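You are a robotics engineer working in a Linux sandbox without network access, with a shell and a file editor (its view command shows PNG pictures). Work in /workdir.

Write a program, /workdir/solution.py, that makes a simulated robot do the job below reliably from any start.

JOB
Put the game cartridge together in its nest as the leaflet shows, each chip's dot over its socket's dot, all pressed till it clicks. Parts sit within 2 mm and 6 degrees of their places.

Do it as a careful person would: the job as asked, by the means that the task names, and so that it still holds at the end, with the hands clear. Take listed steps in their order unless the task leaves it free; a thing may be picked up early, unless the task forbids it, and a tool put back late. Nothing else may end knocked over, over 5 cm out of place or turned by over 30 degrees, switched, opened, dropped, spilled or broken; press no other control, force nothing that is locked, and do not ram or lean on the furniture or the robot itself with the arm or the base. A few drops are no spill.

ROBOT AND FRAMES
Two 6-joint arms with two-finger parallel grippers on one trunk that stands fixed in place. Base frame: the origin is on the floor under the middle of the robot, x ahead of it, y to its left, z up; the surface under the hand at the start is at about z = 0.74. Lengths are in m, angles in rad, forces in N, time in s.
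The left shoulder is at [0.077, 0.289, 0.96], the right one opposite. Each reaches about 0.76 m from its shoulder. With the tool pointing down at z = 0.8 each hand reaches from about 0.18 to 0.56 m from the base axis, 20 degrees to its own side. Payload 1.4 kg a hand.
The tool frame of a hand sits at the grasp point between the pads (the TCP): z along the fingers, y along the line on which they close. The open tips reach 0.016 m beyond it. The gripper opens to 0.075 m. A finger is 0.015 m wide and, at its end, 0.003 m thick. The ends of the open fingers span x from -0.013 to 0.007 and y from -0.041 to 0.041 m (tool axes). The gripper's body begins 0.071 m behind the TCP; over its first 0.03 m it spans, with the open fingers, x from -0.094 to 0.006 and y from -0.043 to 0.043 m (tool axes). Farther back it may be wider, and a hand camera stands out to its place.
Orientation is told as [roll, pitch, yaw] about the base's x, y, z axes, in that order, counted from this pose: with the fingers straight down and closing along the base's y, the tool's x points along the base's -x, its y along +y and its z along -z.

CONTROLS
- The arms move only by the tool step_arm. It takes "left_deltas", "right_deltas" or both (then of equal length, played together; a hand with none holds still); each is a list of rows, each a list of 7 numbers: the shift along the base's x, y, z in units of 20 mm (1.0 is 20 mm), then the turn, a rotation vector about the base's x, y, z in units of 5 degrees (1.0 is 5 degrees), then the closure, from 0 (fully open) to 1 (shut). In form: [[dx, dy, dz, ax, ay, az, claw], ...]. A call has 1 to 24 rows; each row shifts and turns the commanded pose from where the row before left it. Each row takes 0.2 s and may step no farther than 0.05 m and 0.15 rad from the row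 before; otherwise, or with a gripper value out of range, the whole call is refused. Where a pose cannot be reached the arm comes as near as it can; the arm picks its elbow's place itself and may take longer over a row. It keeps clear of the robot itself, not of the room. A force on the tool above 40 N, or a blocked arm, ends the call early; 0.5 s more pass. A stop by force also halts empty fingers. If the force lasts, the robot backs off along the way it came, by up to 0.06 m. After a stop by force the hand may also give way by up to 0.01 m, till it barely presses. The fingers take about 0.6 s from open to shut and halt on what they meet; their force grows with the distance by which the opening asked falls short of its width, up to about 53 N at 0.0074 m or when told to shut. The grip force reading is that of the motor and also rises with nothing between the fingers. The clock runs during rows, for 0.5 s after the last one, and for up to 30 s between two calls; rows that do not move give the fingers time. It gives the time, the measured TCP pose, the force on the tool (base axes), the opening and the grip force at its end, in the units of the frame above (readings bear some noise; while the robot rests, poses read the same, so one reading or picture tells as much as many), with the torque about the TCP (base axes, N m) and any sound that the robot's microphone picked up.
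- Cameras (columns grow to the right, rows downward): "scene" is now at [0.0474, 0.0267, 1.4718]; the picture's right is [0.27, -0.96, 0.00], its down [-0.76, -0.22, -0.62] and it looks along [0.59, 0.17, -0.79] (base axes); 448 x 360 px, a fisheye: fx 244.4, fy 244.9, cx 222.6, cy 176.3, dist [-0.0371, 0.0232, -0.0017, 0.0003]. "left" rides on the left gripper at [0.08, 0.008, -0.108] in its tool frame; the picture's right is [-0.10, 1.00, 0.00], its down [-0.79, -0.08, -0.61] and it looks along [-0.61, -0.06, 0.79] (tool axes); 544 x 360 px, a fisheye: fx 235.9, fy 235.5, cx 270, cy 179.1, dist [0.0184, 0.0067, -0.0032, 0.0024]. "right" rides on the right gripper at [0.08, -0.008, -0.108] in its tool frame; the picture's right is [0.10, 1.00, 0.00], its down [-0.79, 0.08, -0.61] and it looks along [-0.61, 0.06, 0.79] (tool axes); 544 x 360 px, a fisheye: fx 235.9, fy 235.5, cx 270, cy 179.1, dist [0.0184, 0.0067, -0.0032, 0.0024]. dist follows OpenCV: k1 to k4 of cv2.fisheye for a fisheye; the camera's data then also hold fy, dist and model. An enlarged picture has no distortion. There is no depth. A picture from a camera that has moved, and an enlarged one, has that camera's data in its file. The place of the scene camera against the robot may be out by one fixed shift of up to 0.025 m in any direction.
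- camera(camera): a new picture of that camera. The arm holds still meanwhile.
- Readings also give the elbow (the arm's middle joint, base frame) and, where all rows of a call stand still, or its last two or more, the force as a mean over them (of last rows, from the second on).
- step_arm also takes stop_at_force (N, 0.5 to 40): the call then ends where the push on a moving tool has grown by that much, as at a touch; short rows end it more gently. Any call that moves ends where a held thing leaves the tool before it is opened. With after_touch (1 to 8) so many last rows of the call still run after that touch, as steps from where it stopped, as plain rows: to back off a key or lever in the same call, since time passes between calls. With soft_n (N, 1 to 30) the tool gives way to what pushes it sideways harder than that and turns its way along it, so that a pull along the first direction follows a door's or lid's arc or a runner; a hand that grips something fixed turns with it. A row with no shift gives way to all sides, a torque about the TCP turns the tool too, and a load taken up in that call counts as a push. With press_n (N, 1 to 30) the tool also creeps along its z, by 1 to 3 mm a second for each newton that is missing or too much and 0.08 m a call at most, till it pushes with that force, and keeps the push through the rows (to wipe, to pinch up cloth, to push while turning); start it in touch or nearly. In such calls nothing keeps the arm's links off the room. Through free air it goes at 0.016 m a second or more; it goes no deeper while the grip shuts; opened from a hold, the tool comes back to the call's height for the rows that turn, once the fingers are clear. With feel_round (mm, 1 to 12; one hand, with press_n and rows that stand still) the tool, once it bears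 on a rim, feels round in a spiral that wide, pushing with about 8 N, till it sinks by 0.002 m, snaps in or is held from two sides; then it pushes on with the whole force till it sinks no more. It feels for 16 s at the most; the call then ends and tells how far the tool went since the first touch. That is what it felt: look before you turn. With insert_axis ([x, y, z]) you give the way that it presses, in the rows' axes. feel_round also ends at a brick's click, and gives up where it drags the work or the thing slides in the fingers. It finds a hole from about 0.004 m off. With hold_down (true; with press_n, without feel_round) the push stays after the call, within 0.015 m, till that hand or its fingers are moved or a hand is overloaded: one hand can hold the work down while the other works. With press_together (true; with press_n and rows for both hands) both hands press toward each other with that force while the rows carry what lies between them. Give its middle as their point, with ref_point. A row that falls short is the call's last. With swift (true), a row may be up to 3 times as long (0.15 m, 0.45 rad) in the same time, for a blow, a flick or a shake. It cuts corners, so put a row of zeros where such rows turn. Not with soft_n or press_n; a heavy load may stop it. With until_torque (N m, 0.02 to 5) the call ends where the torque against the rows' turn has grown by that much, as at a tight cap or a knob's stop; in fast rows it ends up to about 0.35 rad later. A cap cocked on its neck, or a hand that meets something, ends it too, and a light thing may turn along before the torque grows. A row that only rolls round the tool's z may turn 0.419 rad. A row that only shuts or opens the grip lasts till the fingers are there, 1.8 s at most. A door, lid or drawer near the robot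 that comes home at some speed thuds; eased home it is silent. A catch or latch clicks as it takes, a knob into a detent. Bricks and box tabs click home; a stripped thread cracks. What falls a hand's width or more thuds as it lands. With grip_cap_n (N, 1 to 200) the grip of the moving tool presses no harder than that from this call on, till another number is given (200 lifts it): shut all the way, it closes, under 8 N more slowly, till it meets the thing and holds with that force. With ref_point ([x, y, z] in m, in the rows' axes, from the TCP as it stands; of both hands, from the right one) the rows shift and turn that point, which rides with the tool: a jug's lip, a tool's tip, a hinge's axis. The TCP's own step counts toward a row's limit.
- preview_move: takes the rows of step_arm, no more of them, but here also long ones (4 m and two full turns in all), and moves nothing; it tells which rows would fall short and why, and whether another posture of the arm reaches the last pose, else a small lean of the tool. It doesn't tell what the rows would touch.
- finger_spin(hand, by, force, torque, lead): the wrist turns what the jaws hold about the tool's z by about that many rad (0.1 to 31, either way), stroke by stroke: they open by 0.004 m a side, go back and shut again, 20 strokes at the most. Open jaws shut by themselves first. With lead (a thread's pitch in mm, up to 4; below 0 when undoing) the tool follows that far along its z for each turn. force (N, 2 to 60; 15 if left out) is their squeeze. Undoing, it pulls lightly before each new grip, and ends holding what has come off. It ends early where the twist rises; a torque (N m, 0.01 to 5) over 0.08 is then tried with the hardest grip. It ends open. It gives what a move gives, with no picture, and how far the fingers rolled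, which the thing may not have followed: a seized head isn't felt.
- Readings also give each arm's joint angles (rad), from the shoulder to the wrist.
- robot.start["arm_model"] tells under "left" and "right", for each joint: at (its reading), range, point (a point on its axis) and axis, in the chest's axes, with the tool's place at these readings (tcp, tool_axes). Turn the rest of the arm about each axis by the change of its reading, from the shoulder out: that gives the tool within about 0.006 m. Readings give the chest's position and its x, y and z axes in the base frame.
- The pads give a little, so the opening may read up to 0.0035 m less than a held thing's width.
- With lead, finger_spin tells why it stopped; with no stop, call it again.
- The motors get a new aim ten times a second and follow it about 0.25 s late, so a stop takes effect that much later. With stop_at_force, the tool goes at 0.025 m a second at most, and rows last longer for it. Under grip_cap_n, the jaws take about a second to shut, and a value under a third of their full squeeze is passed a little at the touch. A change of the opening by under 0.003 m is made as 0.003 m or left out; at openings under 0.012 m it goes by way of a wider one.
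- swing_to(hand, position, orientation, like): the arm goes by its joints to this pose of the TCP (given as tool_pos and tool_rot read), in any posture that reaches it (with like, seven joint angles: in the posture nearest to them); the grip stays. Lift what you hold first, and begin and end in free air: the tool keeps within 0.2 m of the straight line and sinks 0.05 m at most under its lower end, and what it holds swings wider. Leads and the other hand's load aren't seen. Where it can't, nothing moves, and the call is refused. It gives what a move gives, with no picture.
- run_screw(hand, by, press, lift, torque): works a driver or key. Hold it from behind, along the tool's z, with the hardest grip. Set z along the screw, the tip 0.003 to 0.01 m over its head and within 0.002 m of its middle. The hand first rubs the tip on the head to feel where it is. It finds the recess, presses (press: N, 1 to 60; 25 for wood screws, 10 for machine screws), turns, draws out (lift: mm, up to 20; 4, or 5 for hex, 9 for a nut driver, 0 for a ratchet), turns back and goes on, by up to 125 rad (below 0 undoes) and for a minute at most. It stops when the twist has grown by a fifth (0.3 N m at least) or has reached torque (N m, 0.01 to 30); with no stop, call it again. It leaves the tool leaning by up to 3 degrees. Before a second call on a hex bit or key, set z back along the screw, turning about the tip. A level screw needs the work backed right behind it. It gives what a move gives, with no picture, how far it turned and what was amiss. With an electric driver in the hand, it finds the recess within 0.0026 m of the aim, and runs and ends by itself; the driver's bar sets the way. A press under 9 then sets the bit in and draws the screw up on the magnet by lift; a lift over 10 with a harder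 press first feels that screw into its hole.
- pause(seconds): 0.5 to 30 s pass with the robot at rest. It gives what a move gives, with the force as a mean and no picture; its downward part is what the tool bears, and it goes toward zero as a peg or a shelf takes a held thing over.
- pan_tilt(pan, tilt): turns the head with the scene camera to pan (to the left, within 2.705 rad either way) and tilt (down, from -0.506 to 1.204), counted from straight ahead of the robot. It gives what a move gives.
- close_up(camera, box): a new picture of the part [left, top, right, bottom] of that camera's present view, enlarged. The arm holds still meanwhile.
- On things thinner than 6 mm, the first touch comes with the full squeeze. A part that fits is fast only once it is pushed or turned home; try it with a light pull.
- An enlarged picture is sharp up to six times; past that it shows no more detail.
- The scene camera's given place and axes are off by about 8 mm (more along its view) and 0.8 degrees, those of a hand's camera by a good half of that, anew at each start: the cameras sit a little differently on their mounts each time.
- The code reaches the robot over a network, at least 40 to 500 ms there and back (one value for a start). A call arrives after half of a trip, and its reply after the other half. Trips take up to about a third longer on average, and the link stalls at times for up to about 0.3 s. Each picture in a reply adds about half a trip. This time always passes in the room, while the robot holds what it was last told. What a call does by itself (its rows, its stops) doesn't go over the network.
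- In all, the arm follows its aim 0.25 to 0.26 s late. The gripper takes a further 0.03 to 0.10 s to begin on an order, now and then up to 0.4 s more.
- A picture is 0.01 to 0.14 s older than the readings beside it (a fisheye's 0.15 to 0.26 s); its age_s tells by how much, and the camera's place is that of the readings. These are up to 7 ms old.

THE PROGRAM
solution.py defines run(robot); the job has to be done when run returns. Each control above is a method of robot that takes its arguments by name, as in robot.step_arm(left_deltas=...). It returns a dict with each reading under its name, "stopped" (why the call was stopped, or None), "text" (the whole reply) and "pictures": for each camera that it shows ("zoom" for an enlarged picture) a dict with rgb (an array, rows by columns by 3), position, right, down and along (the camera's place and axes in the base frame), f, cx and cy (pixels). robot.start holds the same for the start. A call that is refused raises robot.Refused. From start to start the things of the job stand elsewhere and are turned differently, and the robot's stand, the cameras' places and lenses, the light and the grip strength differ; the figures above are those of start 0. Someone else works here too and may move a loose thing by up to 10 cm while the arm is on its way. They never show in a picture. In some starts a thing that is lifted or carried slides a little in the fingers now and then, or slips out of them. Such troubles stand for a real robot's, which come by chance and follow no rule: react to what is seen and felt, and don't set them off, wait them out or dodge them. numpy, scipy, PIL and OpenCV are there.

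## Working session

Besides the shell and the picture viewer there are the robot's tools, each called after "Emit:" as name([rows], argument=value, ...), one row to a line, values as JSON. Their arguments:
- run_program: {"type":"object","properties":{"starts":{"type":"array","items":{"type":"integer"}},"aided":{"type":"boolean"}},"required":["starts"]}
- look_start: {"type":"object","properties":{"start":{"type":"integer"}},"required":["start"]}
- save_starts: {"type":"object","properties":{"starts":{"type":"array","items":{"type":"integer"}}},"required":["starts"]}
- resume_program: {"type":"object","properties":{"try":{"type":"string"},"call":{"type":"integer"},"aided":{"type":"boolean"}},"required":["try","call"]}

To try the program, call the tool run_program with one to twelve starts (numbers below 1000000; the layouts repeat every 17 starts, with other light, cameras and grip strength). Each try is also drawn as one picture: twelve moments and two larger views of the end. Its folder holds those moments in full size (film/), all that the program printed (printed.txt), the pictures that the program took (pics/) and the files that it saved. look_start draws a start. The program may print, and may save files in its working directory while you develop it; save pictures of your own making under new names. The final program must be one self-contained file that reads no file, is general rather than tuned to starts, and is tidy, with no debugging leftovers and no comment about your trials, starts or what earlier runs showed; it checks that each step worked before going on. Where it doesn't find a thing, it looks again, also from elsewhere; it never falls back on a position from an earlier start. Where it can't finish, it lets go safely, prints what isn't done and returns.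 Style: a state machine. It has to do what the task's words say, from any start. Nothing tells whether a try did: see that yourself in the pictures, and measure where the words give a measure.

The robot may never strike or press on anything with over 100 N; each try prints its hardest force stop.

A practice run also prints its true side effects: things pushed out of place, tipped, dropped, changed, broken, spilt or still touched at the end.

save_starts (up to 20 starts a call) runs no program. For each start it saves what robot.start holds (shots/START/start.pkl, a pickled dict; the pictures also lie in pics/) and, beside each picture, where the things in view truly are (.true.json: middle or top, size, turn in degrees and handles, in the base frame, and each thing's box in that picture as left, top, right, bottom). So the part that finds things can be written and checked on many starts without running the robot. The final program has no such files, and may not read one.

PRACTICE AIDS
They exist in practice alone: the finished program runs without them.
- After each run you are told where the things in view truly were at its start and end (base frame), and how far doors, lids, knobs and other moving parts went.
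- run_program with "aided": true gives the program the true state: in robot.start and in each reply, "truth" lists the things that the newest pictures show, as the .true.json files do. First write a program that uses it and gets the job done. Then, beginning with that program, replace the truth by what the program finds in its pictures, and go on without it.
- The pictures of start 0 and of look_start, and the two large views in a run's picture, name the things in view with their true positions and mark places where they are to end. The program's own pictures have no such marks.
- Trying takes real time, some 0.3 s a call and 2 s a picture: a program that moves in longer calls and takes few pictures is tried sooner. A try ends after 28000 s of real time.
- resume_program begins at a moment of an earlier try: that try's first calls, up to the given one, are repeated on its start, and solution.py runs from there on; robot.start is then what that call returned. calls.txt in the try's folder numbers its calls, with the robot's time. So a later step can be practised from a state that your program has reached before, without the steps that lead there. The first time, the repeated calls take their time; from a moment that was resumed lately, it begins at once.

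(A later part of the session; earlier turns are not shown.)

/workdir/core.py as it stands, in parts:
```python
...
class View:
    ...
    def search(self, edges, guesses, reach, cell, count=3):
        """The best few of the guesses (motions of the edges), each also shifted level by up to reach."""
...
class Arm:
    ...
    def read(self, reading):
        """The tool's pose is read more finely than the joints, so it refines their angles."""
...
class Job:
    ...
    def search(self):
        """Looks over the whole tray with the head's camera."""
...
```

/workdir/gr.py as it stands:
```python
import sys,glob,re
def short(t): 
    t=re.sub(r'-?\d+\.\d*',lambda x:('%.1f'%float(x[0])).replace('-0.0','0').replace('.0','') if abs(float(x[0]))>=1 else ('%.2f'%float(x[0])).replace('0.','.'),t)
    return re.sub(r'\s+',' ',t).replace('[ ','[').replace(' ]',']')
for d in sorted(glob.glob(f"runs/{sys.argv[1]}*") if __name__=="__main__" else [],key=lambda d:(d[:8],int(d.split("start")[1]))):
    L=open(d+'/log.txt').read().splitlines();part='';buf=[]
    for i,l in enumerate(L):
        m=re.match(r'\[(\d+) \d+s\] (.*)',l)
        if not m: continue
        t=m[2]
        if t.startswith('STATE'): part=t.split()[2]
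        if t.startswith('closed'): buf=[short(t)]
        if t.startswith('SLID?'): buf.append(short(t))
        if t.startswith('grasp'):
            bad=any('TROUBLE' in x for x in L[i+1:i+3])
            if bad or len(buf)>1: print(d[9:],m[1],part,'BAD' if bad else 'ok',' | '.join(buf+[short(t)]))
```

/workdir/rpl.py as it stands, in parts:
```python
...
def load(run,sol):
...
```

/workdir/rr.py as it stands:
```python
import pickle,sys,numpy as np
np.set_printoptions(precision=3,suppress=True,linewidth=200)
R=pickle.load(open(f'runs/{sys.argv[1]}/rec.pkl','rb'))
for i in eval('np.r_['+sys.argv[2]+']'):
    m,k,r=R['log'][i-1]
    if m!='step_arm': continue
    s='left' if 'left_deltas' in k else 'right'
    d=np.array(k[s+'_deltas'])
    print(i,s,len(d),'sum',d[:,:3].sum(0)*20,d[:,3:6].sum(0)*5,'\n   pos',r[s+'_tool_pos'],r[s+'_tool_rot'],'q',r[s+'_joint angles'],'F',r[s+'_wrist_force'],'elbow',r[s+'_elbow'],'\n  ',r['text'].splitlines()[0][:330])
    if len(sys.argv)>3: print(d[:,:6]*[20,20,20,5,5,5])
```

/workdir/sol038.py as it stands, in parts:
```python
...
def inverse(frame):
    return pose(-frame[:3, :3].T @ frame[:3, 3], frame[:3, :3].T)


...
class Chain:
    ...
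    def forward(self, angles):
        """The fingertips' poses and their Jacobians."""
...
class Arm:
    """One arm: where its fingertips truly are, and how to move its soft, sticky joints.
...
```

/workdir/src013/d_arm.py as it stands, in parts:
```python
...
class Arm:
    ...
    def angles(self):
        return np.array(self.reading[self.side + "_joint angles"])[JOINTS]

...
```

```bash
cd /workdir && for a in "41 236:272" "43 300:336" "55 272:296"; do set -- $a; echo == $1; python3 - $1 $2 <<'E'
import sys,re
from gr import short
lo,hi=map(int,sys.argv[2].split(':'))
for l in open(f'runs/038_start{sys.argv[1]}/log.txt'):
    m=re.match(r'\[(\d+) \d+s\] (.*)',l)
    if m and lo<=int(m[1])<=hi and not re.search('reg q|through|steer|back|STATE',l): print(m[1],short(m[2]))
E
done
```

```text
== 41
238 watch .88 [.03 .00 .03 .01 .26 -.00]
240 watch .81 [.01 -.00 .01 .03 .23 -.00]
242 watch .73 [-.03 -.01 -.02 .05 .05 .00]
245 watch .73 [-.03 -.01 -.02 .05 .06 .00]
247 watch .77 [-.03 -.02 -.02 .05 .08 -.00]
250 watch .77 [-.03 -.02 -.02 .05 .08 -.00]
252 SLID? .55 [.69, .69] .77
252 watch .69 [.16 -.02 3.8 .02 1.4 -.02]
252 SLID [.16 -.02 3.8 .02 1.4 -.02]
252 TROUBLE it slid in the fingers
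252 route right 18.5 .66 1.7 True [12.8 -27.9 14.3] 60.1
255 watch .47 [.02 -.02 .02 -.01 -.01 .00]
257 watch .50 [.04 .00 .02 -.01 .01 .00]
259 SLID? .50 [.20] .66
259 watch .50 [.03 .01 .01 -.00 .01 .00]
261 SLID? .50 [.14] .63
261 watch .50 [.03 .01 .01 -.00 .02 .00]
263 watch .50 [.03 .01 .01 .00 .02 -.00]
265 watch .50 [.04 .01 .02 -.00 -.00 .00]
265 landed [-.71 -.40 1.1 .09 .53 .86] 1.3 8.3
267 let go 10.4
269 rest .99 [-.32 -1.8 4 -.02 -.88 -3.9] False
269 TROUBLE it is not in its seat
== 43
307 closed 18.5 [.94 .24 .09 .48 .15 -.31] [-.44 1.1 .07 .31 .15 .11]
308 grasp .55 [-.83 -.01 -.43 -.77 .31 .12] [1.2 2 .62 1.6 -.01 -.24]
310 watch .62 [-.07 -.00 -.03 -.12 -.14 .04]
314 watch .53 [-.04 -.02 -.01 -.15 -.08 .05]
316 watch .53 [-.01 -.03 .00 -.14 .03 .05]
318 SLID? .43 [.55, .55] .56
318 watch .55 [1.2 .04 3.6 -.18 1.9 .28]
318 SLID [1.2 .04 3.6 -.18 1.9 .28]
318 TROUBLE it slid in the fingers
318 route right 18.5 -.12 21.5 True [12.5 -27.6 14.3] 30.2
321 watch .54 [.00 -.05 .01 -.07 .02 .03]
323 watch .48 [.00 -.05 .01 -.06 .03 .02]
325 watch .50 [.00 -.04 .01 -.06 .03 .02]
327 watch .44 [.04 -.04 .03 -.06 .00 .02]
329 watch .56 [.01 -.06 .02 -.08 .02 .03]
329 landed [-.62 -.68 1.4 -.48 -.12 1.1] 1.7 7.1
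331 let go 10.2
333 rest 1 [-3.3 -2.2 3.1 -6 2.5 .19] False
333 TROUBLE it is not in its seat
== 55
272 watch .74 [-.04 .01 -.02 -.11 .05 .01]
275 watch .79 [-.03 .01 -.02 -.11 .10 .01]
277 watch .77 [-.05 .01 -.03 -.12 .02 .01]
280 watch .74 [-.04 .01 -.03 -.11 .02 .01]
283 watch .77 [-.03 .02 -.02 -.11 .04 .01]
286 watch .74 [-.02 .01 -.02 -.11 .09 .01]
288 watch .77 [-.03 .02 -.02 -.11 .01 .01]
288 landed [.20 .65 2.9 .05 .00 .89] 2.4 5.9
290 let go 10.2
292 rest 1 [.14 -2.5 4.1 .58 .02 3.3] False
292 TROUBLE it is not in its seat
296 tilted 1 1 1.5 [12.6 -29.1 17.3]
296 seek 12 1 [12.5 -28.9 16.5 24 .00]
296 found [12.5 -28.9 16.5 24 .00]
296 rest 1 [-.14 -.28 1.7 .17 .41 -.00] False
```

```bash
cd /workdir && python3 rz.py 038_start41 sol038.py 238,250,252,255 4 20 4 400 v/b.png & cd /workdir; python3 rz.py 038_start43 sol038.py 308,316,318,321 4 20 4 400 v/c.png; wait; python3 -c "
import cv2,numpy as np
cv2.imwrite('v/a.png',np.vstack([cv2.imread('v/b.png'),cv2.imread('v/c.png')]))"
```

```text
(no output)
```

View /workdir/v/a.png

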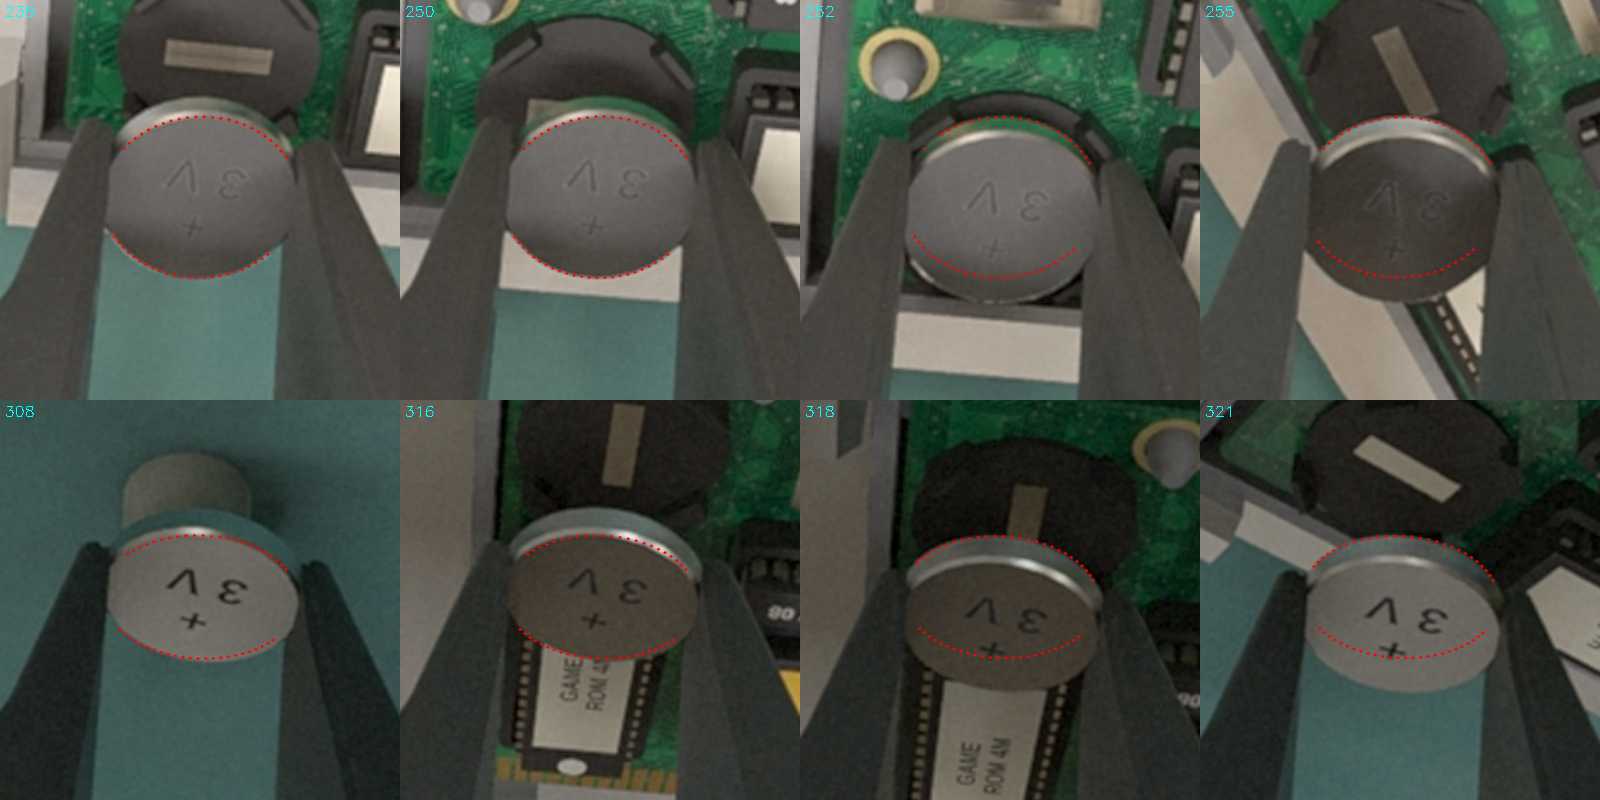

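```bash
cd /workdir && cat > lx.py <<'E'
import sys,re
from gr import short
lo,hi=map(int,sys.argv[2].split(':'))
for l in open(f'runs/{sys.argv[1]}/log.txt'):
    m=re.match(r'\[(\d+) \d+s\] (.*)',l)
    if m and lo<=int(m[1])<=hi and not re.search(sys.argv[3] if len(sys.argv)>3 else 'reg q|through|steer|back|STATE|watch',l): print(m[1],short(m[2]))
E
python3 lx.py 038_start45 75:385; python3 ls.py game,save,lock 038 | tail -60
```

```text
82 landed [-.11 -.31 4.6 -.09 -.15 .03] 4 7.7
84 let go 10.5
86 rest .89 [.14 -.17 .45 .18 -.20 -.04] False
91 seek 12 .86 holder
91 found [50 -125 10.2 .05 .00]
91 route right 40.4 .05 15 True [13.9 8.3 14.1] .03
108 closed 39.6 [-.61 -.37 .83 .19 .31 -.25] [-1.6 -.25 .26 .01 .33 -.46]
109 grasp .65 [-1.9 .04 .81 .19 .52 -.47] [-.20 -.62 .06 .04 .14 -.24]
128 landed [-.17 -.20 1.2 .18 .70 .45] .14 6.8
130 let go 10.1
132 rest .74 [.07 .96 5 .04 .86 -.25] False
132 TROUBLE it is not in its seat
137 tilted .81 .69 10.2 [14 10.2 15.9]
137 seek 12 .81 [14.8 9.4 17.6 -.04 .00]
137 found [14.8 9.4 17.6 -.04 .00]
137 rest .81 [1.5 1.4 3.7 .08 .02 -.12] False
137 route left 15.8 -90 -.00 True [13.2 8 14.1] -89.9
144 closed 15.2 [-1 .58 -.41 .01 .35 .15] [-.52 -.83 -2.3 .12 -.17 -.18]
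145 grasp .89 [.05 -.51 -1.2 -.13 .03 -.17] [-1.6 -.40 -.96 .97 -.51 .34]
162 landed [-.21 .82 2.5 -.59 .78 -.23] 1.3 2.7
164 let go 10.1
166 rest .83 [6.7 -2.3 3.3 .91 11.8 -2.5] False
166 TROUBLE it is not in its seat
170 tilted .52 .44 10.7 [22.2 3.4 11.2]
170 seek 12 .52 [21.9 5.6 17.6 -2.4 .01]
170 found False
170 tilted .51 .44 10.7 [22.2 3.4 11.2]
170 seek 55 .51 [21.9 5.6 17.6 -2.4 .01]
170 found False
170 TROUBLE it is not where it was expected
173 tilted .55 .81 13.3 [19.8 4.9 15.6]
173 seek 12 .81 [19.8 4.9 15.6 -2.6 13.3]
173 found [19.8 4.9 15.6 -2.6 13.3]
173 route left 40.4 -2.6 20 True [13.4 8.1 14.1] .06
224 closed 39.6 [-.08 1.7 .68 -1.3 .06 .23] [.09 -.10 -.65 .15 -.26 .22]
225 grasp .67 [1.7 .03 .80 -1.2 .52 .49] [1.8 .22 -.81 -.21 -1.3 .11]
241 landed [-.52 -.94 2 .13 -.06 -.81] 2.3 4.1
243 let go 10.1
245 rest .44 [-7.5 -.64 2.2 -.12 .07 .46] False
245 TROUBLE it is not in its seat
248 tilted .53 .88 14.8 [8.5 6.6 16.8]
248 seek 12 .88 [8.5 6.6 16.8 .00 14.8]
248 found [8.5 6.6 16.8 .00 14.8]
248 route left 40.4 .00 5 True [13.7 7.6 14.1] -.42
265 closed 39.6 [-.18 -1.1 .02 .68 -1.7 .11] [.72 .47 .24 .24 -.34 .05]
266 grasp .70 [.83 .05 .29 .25 -1.4 -.09] [-.24 -.65 .07 .78 -.52 .27]
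289 landed [-1.4 .81 3.7 .64 .72 .42] 6.1 2.1
323 landed [.27 .19 1.3 -.10 -1 .12] .22 6.4
325 let go 10.1
327 rest .98 [2 -1.4 3.7 .47 -.07 -.23] False
327 TROUBLE it is not in its seat
330 tilted .69 .61 14.1 [15.1 7.6 14.2]
330 seek 12 .69 [16.2 6.1 17.6 -.64 .00]
330 found False
330 tilted .69 .61 14 [15.2 7.7 14]
330 seek 55 .69 [16.2 6.1 17.6 -.64 .00]
330 found False
330 TROUBLE it is not where it was expected
333 tilted .90 .91 1.3 [15.9 6.5 18.6]
333 seek 12 .90 [16.2 6.1 17.6 -.45 .01]
333 found [16.2 6.1 17.6 -.45 .01]
333 rest .90 [2.1 -1.2 4.2 .17 -1.4 -.10] False
333 route left 15.8 -90.5 15 True [14 7.5 14.1] -90.2
340 closed 15.2 [.68 .08 -.60 .18 -.06 -.13] [-.41 -.01 -.28 -.04 .09 .15]
341 grasp .87 [.06 -.08 -.98 .29 -.00 -.18] [.30 .14 .13 -.08 .00 .27]
352 landed [-.34 -.07 1.5 .29 .33 .05] .24 5.7
354 let go 10.1
356 rest .92 [-.18 .16 1.7 .10 .22 -.03] False
367 TEXT heard: snap
367 bore 22 [-1.8, 2.4, 18.4]
370 rest .79 [-.05 .01 .28 -.17 .46 .12] True
375 seek 12 .87 holder
375 found [-19.9 -125 10.2 -180 .00]
375 route right 15.8 -90 10 True [-13.2 12.6 14.1] 89.9
3841  sa r30 p-15 mv .1 -.5 .1 |L .1 .4 1.7 |R -.1 .3 2.0
3846  sa r16 p-10 mv .2 -.9 .4 |L -.1 .1 1.6 |R -.2 .2 1.6
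3855  lo r20 p-10 mv 0 .3 0 |L .3 -.4 1.2 |R 0 -.4 2.2 |R .1 -.3 1.3
3844  sa l16 p-5  mv -.1 .5 .1 |L .2 .4 1.1 |R 0 .3 1.4
3847  ga r16 p-5  mv .2 -.7 .1 |L .2 -.1 2.8 |R .1 -.1 1.8
3847  lo r20 p-5  mv -.1 .1 -.2 |L .5 -.4 0 |R .1 -.2 .9
3841  ga r40 p-0  mv 0 -.6 .2 |L -.4 -.3 1.6 |R -.3 -.3 1.8 T
3841  lo l20 p-0  mv -.3 0 .2 |L -.5 -.4 1.2 |R -.3 -.3 1.4
3842  lo l20 p-0  mv -.3 -.1 .6 |L -.2 -.3 1.6 |R 0 -.3 1.1
3843  sa l16 p-0  mv .2 -1.2 .2 |L .7 .4 2.1 |R -.2 -.2 1.1
3844  lo l20 p-0  mv .9 -1.4 .4 |L -.6 -.4 2.3 |R -.1 -.1 1.3
3845  ga l16 p-0  mv .4 -1.6 -1.0 |L -.8 -.2 2.5 |R 2.3 6.7 3.3 T T
3846  ga r40 p-0  mv 3.3 1.3 1.3 |L -.4 -.1 1.4 |R -.3 0 1.4
3846  lo r8 p-0   mv .4 1.2 -.2 |L 0 0 .8 |R .1 0 1.6
3847  sa r16 p-0  mv .6 -.7 .5 |L .3 .1 .9 |R 0 -.3 1.0
3848  sa l16 p-0  mv 0 -.2 .1 |L -.1 -.4 1.4 |R -.2 -.2 1.6
3849  sa l16 p-0  mv -.3 .4 .2 |L -.5 -.1 1.5 |R -.2 0 1.1
3849  lo l20 p-0  mv -.5 -.1 .5 |L -.3 -.4 1.3 |R -.2 -.3 1.6
3842  sa l16 p5   mv .4 -.5 0 |L .6 .3 .9 |R 0 .2 1.5
3843  lo l20 p5   mv .3 -.7 .3 |L .2 0 1.3 |R 0 .2 .8
3845  ga l40 p5   mv -.2 -.7 .1 |L -1.4 .8 3.7 |L .3 .2 1.3 |R 2.0 -1.4 3.7 T T |R 2.1 -1.2 4.2
3855  sa r16 p5   mv .2 .5 .1 |L -.1 .3 1.1 |R -.2 .2 1.3
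3845  sa r16 p10  mv .1 -.2 0 |L .4 -.3 2.4 |L 0 -.1 2.2 |R 0 -.1 1.8
3848  lo l20 p10  mv -.2 -1.0 .1 |L 0 -.3 .9 |R 0 -.3 1.0
3850  sa r16 p10  mv .3 .2 -.1 |L -.1 .1 2.3 |R -.1 -.1 1.2
3855  ga r40 p10  mv .2 0 .1 |L .3 .3 1.4 |R .1 .2 1.8
3844  ga l40 p15  mv -.9 1.0 -.1 |L -.4 .3 1.2 |R -.2 0 1.4
3845  ga r40 p15  mv -.2 -.6 .1 |L -.2 -.2 1.2 |R .1 1.0 5.0 T |R 1.5 1.4 3.7
3845  ga l16 p15  mv -.1 .3 .1 |L .1 -.3 1.5 |R -.2 -.2 1.7
3845  lo l20 p15  mv .2 -.1 .3 |L .1 -.5 1.3 |R 0 -.2 1.3 |R .1 -.2 1.4
3849  ga r40 p15  mv .3 -.4 0 |L -.2 -.3 1.7 |R -.1 -.3 1.5
3856  sa l30 p15  mv -.4 -.8 0 |L 0 0 2.9 |L -.3 .4 1.8 |R -.1 .2 1.5
3842  ga l40 p20  mv .5 -2.2 .1 |L .2 .1 1.0 |R -.1 0 1.3 |R -.2 -.1 1.9
3845  ga l40 p20  mv 1.8 .3 -.8 |L -.5 -.9 2.0 |R -7.6 -.6 2.2 T
3850  ga r40 p20  mv 1.4 .5 .3 |L -.2 -.3 1.4 |R -.2 -.3 1.5 |R 0 -.4 1.8
3850  lo l20 p20  mv -.2 -.3 .2 |L .3 -.7 1.3 |R -.1 -.5 1.2 |R -.2 -.6 2.0
3843  ga r40 p25  mv .2 .3 0 |L .2 .2 3.7 |L .2 -.2 2.0 |R 0 -.2 1.5 |R 0 -.2 1.6
3856  ga r40 p30  mv .5 -.4 .4 |L -.2 -.1 2.4 |L -.8 -.3 1.7 |R 0 -.2 1.5 |R 0 -.2 1.4
3848  ga r40 p35  mv -.3 -1.0 .4 |L .3 -.2 3.9 |L .4 .1 2.6 |L 1.1 .5 4.5 |L -.4 .3 5.0 |L .3 .1 2.1 |R .2 -.5 -1.2 T T
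3848  ga l40 p35  mv -.2 .7 .5 |L -.3 .1 2.1 |R -.1 .2 1.5 |R -.1 .2 1.5
3856  lo l20 p35  mv .3 -.2 .2 |L .3 -.7 1.3 |R 0 -.3 1.2 |R 0 0 1.1
```

```bash
cd /workdir && python3 rz.py 038_start45 sol038.py 126,128,132,137,321,323,327,333 1 32 4 420; python3 rr.py 038_start45 127,129:131,322,324:326 | cut -c1-200; python3 lx.py 038_start45 124:132 'through|back|watch'
```

```text
127 right 5 sum [ -6.015  -3.908 -21.295] [-1.288  1.972 -0.82 ] 
   pos [0.4688, 0.0179, 0.7857] [0.021, -0.224, -0.013] q [0.649, 1.122, 0.0, 0.864, 0.963, 1.691, 0.646] F [-6.1, -4.6, 1.2] elbow [0.2661, -0.1439, 1.0742] 
   time_s: 129.4
129 right 3 sum [ 3.932  2.77  13.8  ] [ 0.933 -1.204 -0.074] 
   pos [0.4694, 0.0183, 0.7881] [0.023, -0.223, -0.012] q [0.648, 1.124, 0.0, 0.853, 0.974, 1.689, 0.646] F [-5.5, -2.8, -0.5] elbow [0.2661, -0.1439, 1.0742] 
   time_s: 130.9
130 right 2 sum [0. 0. 0.] [0. 0. 0.] 
   pos [0.4691, 0.0191, 0.7889] [0.023, -0.225, -0.01] q [0.649, 1.122, 0.0, 0.852, 0.974, 1.689, 0.646] F [0.4, -0.3, -0.4] elbow [0.2651, -0.144, 1.0739] 
   time_s: 132.5
322 left 5 sum [ -8.212   7.707 -24.25 ] [2.295 2.364 0.874] 
   pos [0.4711, -0.0032, 0.7925] [-0.113, -0.182, 0.028] q [0.59, 1.049, 0.0, 0.988, 0.892, 1.583, 0.607] F [-4.3, 4.0, 0.4] elbow [0.2671, 0.162, 1.092] 
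   time_s: 302.2
324 left 3 sum [ 5.32  -3.861 13.94 ] [-0.969 -1.424 -0.097] 
   pos [0.4737, -0.0047, 0.7986] [-0.118, -0.19, 0.03] q [0.59, 1.044, 0.0, 0.974, 0.901, 1.583, 0.606] F [-2.8, 1.7, 0.2] elbow [0.2658, 0.1622, 1.093] 
   time_s: 303.5
325 left 2 sum [0. 0. 0.] [0. 0. 0.] 
   pos [0.474, -0.0044, 0.7986] [-0.121, -0.19, 0.03] q [0.588, 1.044, 0.0, 0.974, 0.901, 1.583, 0.606] F [-1.3, 1.1, 1.1] elbow [0.2658, 0.1622, 1.093] 
   time_s: 304.6
124  reg q .83 955 [.04 .14 -.12 .07 -.00 -.11] sd [.80 .90 1]
124 steer [-.27 -.72 -1.3 -.27 -.22 -.61] 1.1 1.2
126  reg q .82 954 [.02 -.05 .02 -.02 -.02 .03] sd [.80 .90 1]
126 steer [-.29 -.67 -1.3 -.26 -.21 -.63] 1 1.2
128  reg q .63 924 [1 .38 .96 .20 -.07 -.08] sd [.80 .90 1]
128 landed [-.17 -.20 1.2 .18 .70 .45] .14 6.8
130 let go 10.1
131 STATE inspect game chip
132  reg q .66 1041 [.19 -.61 -1.7 -.10 .13 -.12] sd [.90 .90 1]
132 rest .74 [.07 .96 5 .04 .86 -.25] False
132 TROUBLE it is not in its seat
132 STATE locate game chip
```

View /workdir/v/a.png

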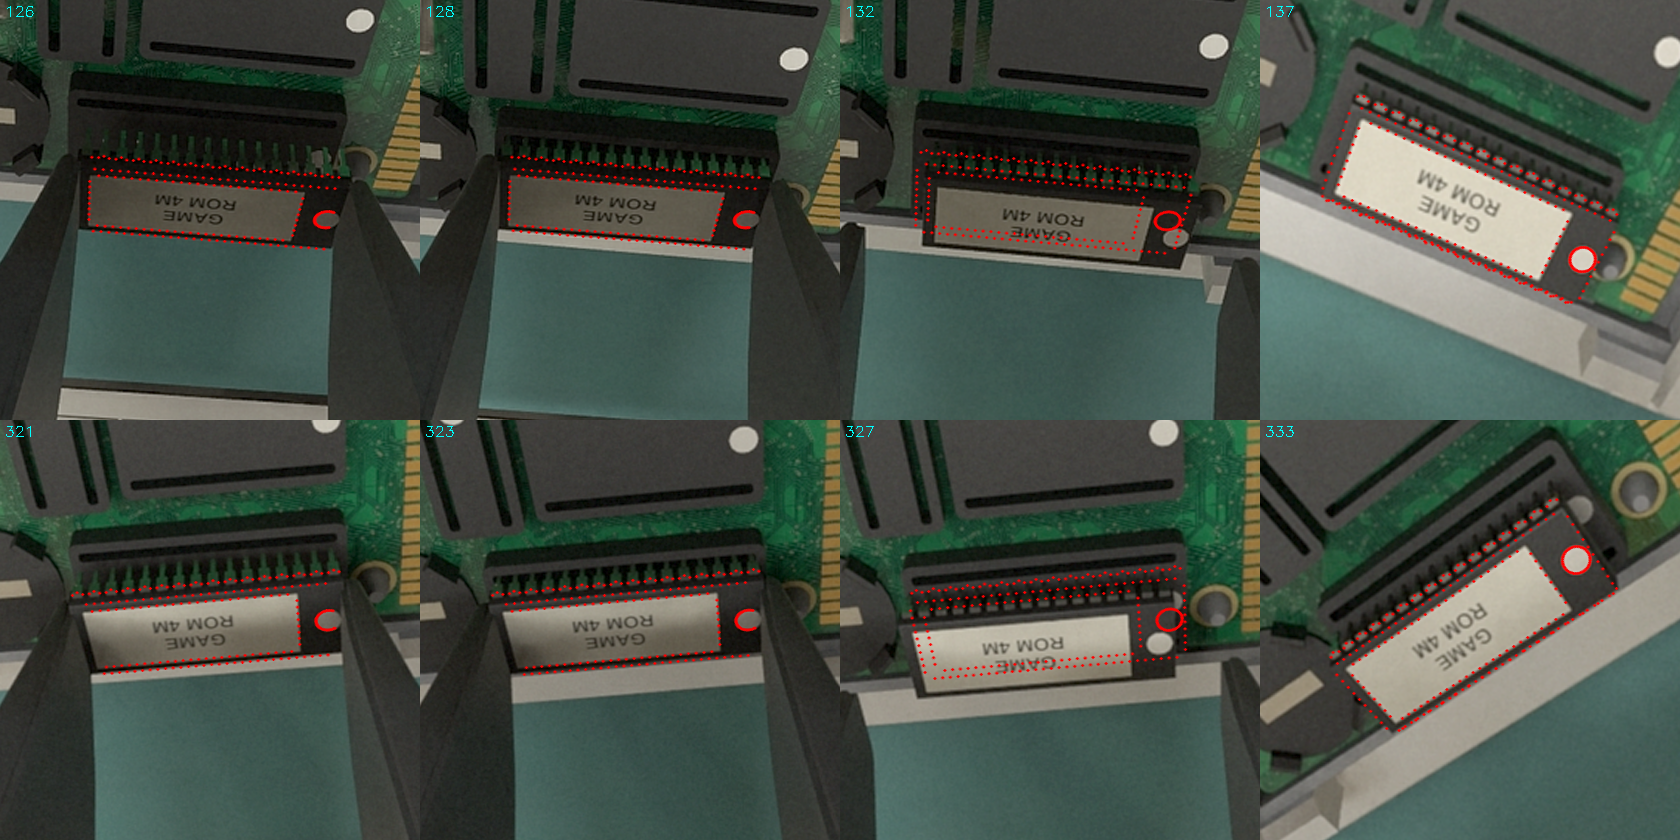

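```bash
cd /workdir && cat > lu.py <<'E'
import sys,glob,re,numpy as np,pickle
np.set_printoptions(precision=1,suppress=True,linewidth=200)
A=[]
for d in sorted(sum((glob.glob(f'runs/{p}*') for p in sys.argv[1:]),[])):
    try: rec=pickle.load(open(d+'/rec.pkl','rb'))
    except: continue
    st='';L=open(d+'/log.txt').read().splitlines()
    for i,l in enumerate(L):
        m=re.match(r'\[(\d+) \d+s\] (.*)',l)
        if not m: continue
        t=m[2]
        if t.startswith('STATE'): st=' '.join(t.split()[1:3])
        if t.startswith('let go') and st.startswith('insert') and 'tin' not in st:
            n=int(m[1]);_,k,r=rec['log'][n-1];s='left' if 'left_deltas' in k else 'right'
            R=[x[2] for x in rec['log'][n-6:n] if x[0]=='step_arm'][-4:]
            P=1000*np.array([x[s+'_tool_pos'] for x in R]);Q=1000*np.array([x[s+'_joint angles'] for x in R])[:,[0,1,3,4,5,6]]
            rest=[x for x in L[i+1:i+14] if ' rest ' in x];bad='not in its seat' in ''.join(L[i+1:i+9])
            A.append(np.r_[P[2]-P[1],P[3]-P[2]])
            if abs(P[2,2]-P[1,2])>1.2 or bad: print(d[5:],n,st[7:],s[0],'ease',P[2]-P[1],(Q[2]-Q[1]).round(),'open',P[3]-P[2],'sink',(Q[1]-Q[0]).round(),'BAD'*bad)
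A=np.array(A);print(len(A));print(np.percentile(A,[0,5,25,50,75,95,100],axis=0))
E
python3 lu.py 024 035 038
```

```text
024_start19 48 board l ease [ 0.7 -0.1  1.4] [ 0. -2. -3.  2.  0.  0.] open [ 0.   0.4 -0.1] sink [ 0. 10. -2.  0. -2.  0.] 
024_start19 393 front l ease [ 0.  -0.3  1.2] [ 0. -2.  0.  2.  0.  0.] open [ 1.1 -0.3  0.2] sink [ 1.  7. 10. -7.  2.  0.] 
024_start21 194 game r ease [0.5 0.3 1.2] [ 0.  0. -5.  3. -2.  0.] open [ 0.  -0.1  0. ] sink [ 0. 10. -3.  2.  0. -2.] 
024_start21 457 front r ease [2.1 1.2 5.2] [  0.  -2. -16.  11.   0.   0.] open [-0.6 -0.4 -2.5] sink [ 0.  2.  0. -2.  0.  0.] 
024_start22 356 lock l ease [ 0.1 -0.2  1.5] [-2.  0. -4.  6.  0.  0.] open [-0.4 -0.5  0. ] sink [ 0. 16. -1. -2. -3.  0.] 
024_start23 97 game r ease [ 0.5 -0.1  1.5] [-2. -1. -2.  4.  0.  0.] open [0.2 0.  0. ] sink [-2. 12.  2. -2.  0. -2.] 
024_start23 286 coin r ease [2. 0. 2.] [-2. -2. -5.  4.  0.  0.] open [-0.1 -1.5  0.2] sink [-2. 11.  1. -4. -1. -2.] BAD
024_start24 102 game r ease [-0.1 -0.5  2.1] [ 0. -2. -4.  7.  0.  0.] open [ 0.4  0.4 -2.5] sink [ 0.  2.  4. -2. -2.  0.] 
024_start26 358 coin r ease [3.2 2.3 5.4] [  0.   3. -28.  12.   0.   0.] open [0.  0.1 0.4] sink [ -1.   9.  18. -10.   0.   0.] 
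024_start28 69 board l ease [-0.2  0.2  1.4] [ 2. -4.  0.  4.  0. -2.] open [ 0.5 -1.1  0.3] sink [ 0.  9.  6. -2.  0.  2.] 
024_start28 229 save r ease [-0.7  0.2  1.3] [ 1.  0. -4.  4.  0.  0.] open [0.3 0.1 0.1] sink [ 0.  1. 11. -7. -2.  0.] 
024_start28 340 lock l ease [ 0.6 -0.4  1.3] [ 1. -2. -4.  4.  2.  0.] open [-0.2 -0.2  0. ] sink [-1. 18.  4. -4. -2. -2.] 
024_start28 398 coin r ease [-0.1  0.1  0.7] [ 2. -2. -1.  0.  0.  0.] open [-0.2 -0.1  0.1] sink [-2.  7. -7.  7. -2.  0.] BAD
024_start28 629 front l ease [0.  0.7 1.5] [-2. -3.  2.  1. -1.  0.] open [ 0.3 -0.1  0.1] sink [ 0.  7.  7. -3.  0.  0.] 
035_start29 269 coin r ease [0.  0.5 0.9] [ 1. -1. -2.  4.  2.  0.] open [ 0.3 -0.1  0.2] sink [ 0. 15.  2. -2. -2. -1.] BAD
035_start30 133 game r ease [ 0.2 -0.6  1.3] [-2. -2. -2.  1.  0.  0.] open [-0.4  0.1  0.1] sink [-2.  9.  0.  0.  0.  0.] 
035_start30 295 coin r ease [0.2 0.4 1.3] [ 2.  0. -1.  1.  0.  0.] open [0.9 0.4 0.4] sink [-2.  9.  0.  0. -1.  2.] BAD
035_start31 219 save l ease [ 0.3 -0.4  1.2] [ 2. -1. -2.  1.  1.  2.] open [ 2.9 -1.4  4. ] sink [ 0. 13.  0. -3.  0.  0.] 
035_start31 574 front l ease [ 2.6 -2.1  5.2] [  0.   0. -19.  10.  -2.   0.] open [-1.6  1.4 -2.7] sink [  0.  21. -14.   9.  -3.  -1.] BAD
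035_start34 239 coin r ease [-0.1  0.2  0.4] [ 0. -2.  0.  1. -2.  0.] open [-0.7 -1.8  0.5] sink [ 0. 17.  0. -1.  2.  0.] BAD
035_start37 199 game r ease [0.5 0.2 1.3] [ 0.  2. -5.  5.  2.  0.] open [-0.4  0.4  0.1] sink [-2. 12.  0.  0.  0.  2.] 
035_start38 388 coin r ease [ 0.5 -0.3  1. ] [ 0. -2.  0.  1.  0.  0.] open [0.2 0.  0.2] sink [ 0. 14.  0. -1. -2.  0.] BAD
035_start40 41 board l ease [ 0.9 -0.6  1.5] [ 0.  0. -7.  3. -2.  0.] open [ 0.2 -0.1  0. ] sink [-2. 15.  0.  0.  0.  2.] 
038_start41 267 coin r ease [ 0.2 -0.3  0.8] [0. 0. 0. 2. 0. 0.] open [0.2 0.  0. ] sink [-2. 16.  4. -4. -2.  2.] BAD
038_start42 520 front l ease [-0.2 -0.3  1.3] [ 0. -2. -2.  4.  0.  0.] open [ 0.3 -0.5  0.1] sink [ 2. 19.  0. -4. -3.  0.] 
038_start43 331 coin r ease [0.1 0.6 0.8] [ 0. -1. -2.  0.  0.  0.] open [ 0.2 -0.3  0.1] sink [ 1. 12.  0.  0.  2.  0.] BAD
038_start45 84 board l ease [0.2 0.1 1.7] [ 0. -3.  0.  1.  2.  0.] open [-0.8  0.1  0.2] sink [ 0. 14.  0. -1.  0.  0.] 
038_start45 130 game r ease [0.6 0.4 2.4] [ -1.   2. -11.  11.  -2.   0.] open [-0.3  0.8  0.8] sink [ 0. 15. -5.  3.  2.  0.] BAD
038_start45 164 game l ease [ 3.9 -2.9  8. ] [ -2.  -7. -17.   5.   2.   0.] open [-0.2 -0.3  0. ] sink [ 0.  9.  5. -7.  0.  0.] BAD
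038_start45 243 game l ease [0.5 0.1 1.6] [-2. -4. -2.  4.  0.  0.] open [-0.3 -0.2  0. ] sink [ 2.  9.  2. -4. -1.  0.] BAD
038_start45 325 game l ease [ 2.6 -1.5  6.1] [  0.  -5. -14.   9.   0.  -1.] open [0.3 0.3 0. ] sink [  0.  23. -16.   7.   0.   0.] BAD
038_start45 354 game l ease [ 0.7 -0.1  1.8] [-1. -2. -4.  3.  0.  0.] open [ 0.2 -0.1  0.2] sink [-2. 14. -1.  4.  0. -2.] 
038_start45 448 save r ease [0.4 0.3 1.4] [ 0.  0. -3.  3. -1.  0.] open [ 0.5 -0.4  0.2] sink [ 2.  5.  0. -3.  1.  1.] 
038_start45 520 lock l ease [ 0.7 -0.7  1.7] [ 0. -2. -3.  4.  0.  0.] open [-0.3  0.1  0. ] sink [ 0. 17.  2. -6. -3.  0.] 
038_start45 581 coin r ease [2.5 1.7 4.6] [  0.  -2. -16.   7.   0.   0.] open [-1.3 -0.7 -2.1] sink [ 0. 11. -2. -1. -4.  0.] 
038_start45 702 front l ease [ 0.6 -0.1  1.5] [ 2.  0. -3.  3.  0.  0.] open [-2.1  2.  -4.4] sink [ 0.  9. 10. -7.  0.  0.] 
038_start47 348 coin r ease [0.5 0.3 1.3] [ 2. -2. -2.  0.  0.  0.] open [ 0.  -0.1  0. ] sink [-2. 19.  2. -2.  2.  0.] 
038_start48 48 board l ease [ 0.1 -0.1  1.5] [ 0. -2. -1.  2.  0.  0.] open [0.5 0.4 0.1] sink [-2.  9.  1.  0.  0. -2.] 
038_start48 141 game r ease [-0.3  0.   1.3] [ 0. -3. -1.  5.  2.  0.] open [-0.1  0.2  0.1] sink [ 0. 10.  0. -2. -2.  0.] BAD
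038_start48 449 coin r ease [1.8 2.3 4.5] [  2.   0. -13.   3.   0.   0.] open [-2.5 -1.4 -3.6] sink [-2.  3.  4. -3. -2.  0.] 
038_start48 652 front l ease [ 0.7 -0.8  1.2] [ 0. -2. -1.  0.  0.  0.] open [ 0.2  0.8 -0.2] sink [ 0. 12.  0. -2.  0.  2.] 
038_start50 310 coin r ease [0.9 0.6 2. ] [ 0. -2. -7.  4.  0.  0.] open [-0.1  0.3  0.1] sink [ 0.  5.  2. -2. -2.  0.] 
038_start55 290 coin r ease [-0.5  0.4  1.1] [0. 0. 0. 0. 2. 0.] open [ 0.2 -0.2  0. ] sink [0. 7. 0. 0. 0. 0.] BAD
038_start55 402 front r ease [1.6 0.8 2.7] [ 0. -2. -9.  5.  0.  0.] open [0.1 0.1 0.1] sink [ 0. 13.  0. -2. -2. -2.] 
210
[[-0.8 -2.9 -1.  -2.5 -2.5 -4.4]
 [-0.3 -0.6  0.2 -1.  -1.4 -0.6]
 [ 0.1 -0.2  0.4 -0.2 -0.2  0. ]
 [ 0.2  0.   0.7  0.   0.   0.1]
 [ 0.5  0.3  1.   0.2  0.2  0.2]
 [ 1.1  0.7  2.   0.9  0.8  0.4]
 [ 3.9  2.3  8.   2.9  2.   4. ]]
```

```bash
cd /workdir && cat > t9.py <<'E'
import sys,numpy as np,rpl
run,sol=sys.argv[1:3];want=set(eval('np.r_['+sys.argv[3]+']').tolist())
S,play=rpl.load(run,sol)
old=S.Arm.send
def send(self,rows,**k):
    a0=self.angles.copy();old(self,rows,**k);n=S.STATE['n']
    if n in want:
        J=self.chain.forward(self.angles)[1];w=np.r_[self.reading[self.side+'_wrist_force'],1000*np.array(self.reading[self.side+'_moment'])]
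        tcp=self.chain.forward(self.angles)[0]@S.inverse(S.TCP_TO_TIPS);tip=self.chain.forward(self.angles)[0]
        w[3:]+=np.cross(tcp[:3,3]-tip[:3,3],w[:3])
        f=lambda v:' '.join('%4d'%round(1000*x) for x in v)
        print(n,self.side[0],len(rows),'moved',f(self.angles-a0),'| aim-q',f(self.aim-self.angles),'| byF',f(-J.T@w/self.STIFFNESS),'| lag',f(self.lag[:,1]),f(self.lag[:,2]),file=sys.stderr)
S.Arm.send=send
play(max(want))
E
python3 t9.py 038_start45 sol038.py 112:132,150:166,312:327
```

```text
112 r 5 moved    0  -16  -22   51    0   -1 | aim-q   -1  -35  -11    8    2    4 | byF    1  -14   -6    2   -2    2 | lag  -27   18  -10   14
113 r 4 moved    0  -22  -19   40    1    0 | aim-q    0  -24  -11    6    1    2 | byF   -8  -13  -12  -10   17    0 | lag  -29   17  -10   14
114 r 8 moved  270  202 -366  171   56  264 | aim-q    5   24  -15   10   18   12 | byF    9  -15  -26  -45  -21   28 | lag  -28   18  -10   13
116 r 4 moved    1    7   26  -37    3    4 | aim-q    6   23   12   -9   13   12 | byF    2   14   10    7   -2    5 | lag  -27   19  -11   13
118 r 5 moved    0   15   12  -25   -8   -3 | aim-q    7   16   21  -19   -3   -8 | byF    3   11    7    2   -7   -3 | lag  -27   20  -11   13
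120 r 2 moved   -2   -1   -1    1   -6  -15 | aim-q    1   -3    3   -5  -12   -7 | byF   -2  -12  -20  -34    2   11 | lag  -27   19  -11   15
121 r 2 moved   -2    0   -5    3    3   11 | aim-q    1   -4    7   -6   15   12 | byF    6   -7   -6   -7  -11   13 | lag  -27   19  -11   15
123 r 2 moved    0    0   -1    1    0   -9 | aim-q   -1   -4    3   -4    3  -11 | byF    5   -4    1    7  -11   -4 | lag  -27   19  -11   15
125 r 2 moved    0    0    0    0    0    0 | aim-q   -1   -4    2   -3    3  -15 | byF   -3   -2    0    1    9   -3 | lag  -27   19  -11   15
127 r 5 moved    0   16   -1    2    0    1 | aim-q   -1   23    4   -5    3   -1 | byF   -1   -9  -24  -46    6   20 | lag  -27   19  -11   15
129 r 3 moved   -1    1  -12   10   -3   -2 | aim-q    0   -5   14  -13    6    1 | byF   -7  -15  -23  -36   18   10 | lag  -27   19  -11   15
130 r 2 moved    2   -2    0    0    1    0 | aim-q   -2   -4   14  -13    4    2 | byF    3   -2   -1    1   -7    1 | lag  -27   19  -11   15
131 r 5 moved   -1  -19  -25   47    0    0 | aim-q    0  -24  -19   11    3    0 | byF   -2  -12   -8   -4    6    4 | lag  -27   19  -11   15
151 l 4 moved   -3    5   34  -34   -6   -5 | aim-q  -10   19    0  -11   -7  -12 | byF   -3   -3   -8  -16    5  -15 | lag  -24   23  -10    9
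153 l 4 moved   -5    7   12  -31   -3    2 | aim-q   -7   19    7  -16   -7    9 | byF   -5   -8  -18  -35   10  -20 | lag  -24   22  -11    7
155 l 2 moved    0    2   -9    3  -18  -28 | aim-q   -2   -4    7   -5   -4  -12 | byF   -2    2    7   14    1    5 | lag  -25   21  -11    7
157 l 2 moved    0   -3    7   -3    4   10 | aim-q   -2    2  -10    0   16   14 | byF    6   -9   -7   -7  -11    4 | lag  -25   21  -11    7
159 l 2 moved    1   -1    1   -1    6   14 | aim-q   -2   -1   -3   -2   13    7 | byF    1  -12  -13  -17    2   -6 | lag  -25   21  -11    7
161 l 5 moved    0    9    2   -4    0   -1 | aim-q   -2   30   -4    2    4    0 | byF  -12   26   17    8   24   -3 | lag  -25   21  -11    7
163 l 3 moved    0   -6  -20    7    1    0 | aim-q   -2    4   18  -10    2   -1 | byF   -1    9    6    3    0   -2 | lag  -25   21  -11    7
164 l 2 moved    1   -1    2   -2    1    0 | aim-q   -3    5   16   -8    2   -1 | byF   -3    8    4    1    6    0 | lag  -25   21  -11    7
165 l 5 moved   -1  -12  -19   40    2    0 | aim-q   -1  -29  -25   16    2   -1 | byF    7   -8   -2    5  -15    4 | lag  -25   21  -11    7
314 l 5 moved    3  -19  -12   20   10    8 | aim-q    7  -27  -19   23   11    7 | byF   12    0   14   32  -32   -4 | lag  -23   28  -26    4
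316 l 5 moved    3   12   35  -21   -4   -6 | aim-q    6   27  -22    9  -10  -11 | byF   -4   -5  -24  -48   12   11 | lag  -24   28  -24    5
318 l 2 moved   -2    0   -7    5    2   24 | aim-q    2    1   -6    1   -2   13 | byF   -1   -3   -3   -3   -3    6 | lag  -25   27  -26    0
320 l 2 moved    0   -2   -4    1   -3  -23 | aim-q    0    3  -29    5  -14  -13 | byF    5  -10  -17  -27  -16   12 | lag  -25   27  -26    0
322 l 5 moved    0   21  -14    5    0   -1 | aim-q   -1   22    1    1    0    1 | byF    5   -9  -20  -34  -12   16 | lag  -25   27  -27    0
324 l 3 moved    0   -3  -18   12    1    1 | aim-q    0    5    4   -6   -1   -1 | byF   -2   -5  -11  -19    7    7 | lag  -25   27  -27    0
325 l 2 moved   -2   -2    4   -4   -3   -2 | aim-q    2    6    1   -2    2    1 | byF    0    4   -2   -9    2    6 | lag  -25   27  -27    0
326 l 5 moved    1  -13  -39   54    3    1 | aim-q   -1  -30  -17   11   -4   -1 | byF    4  -11   -4    3  -17    2 | lag  -25   27  -27    0
```

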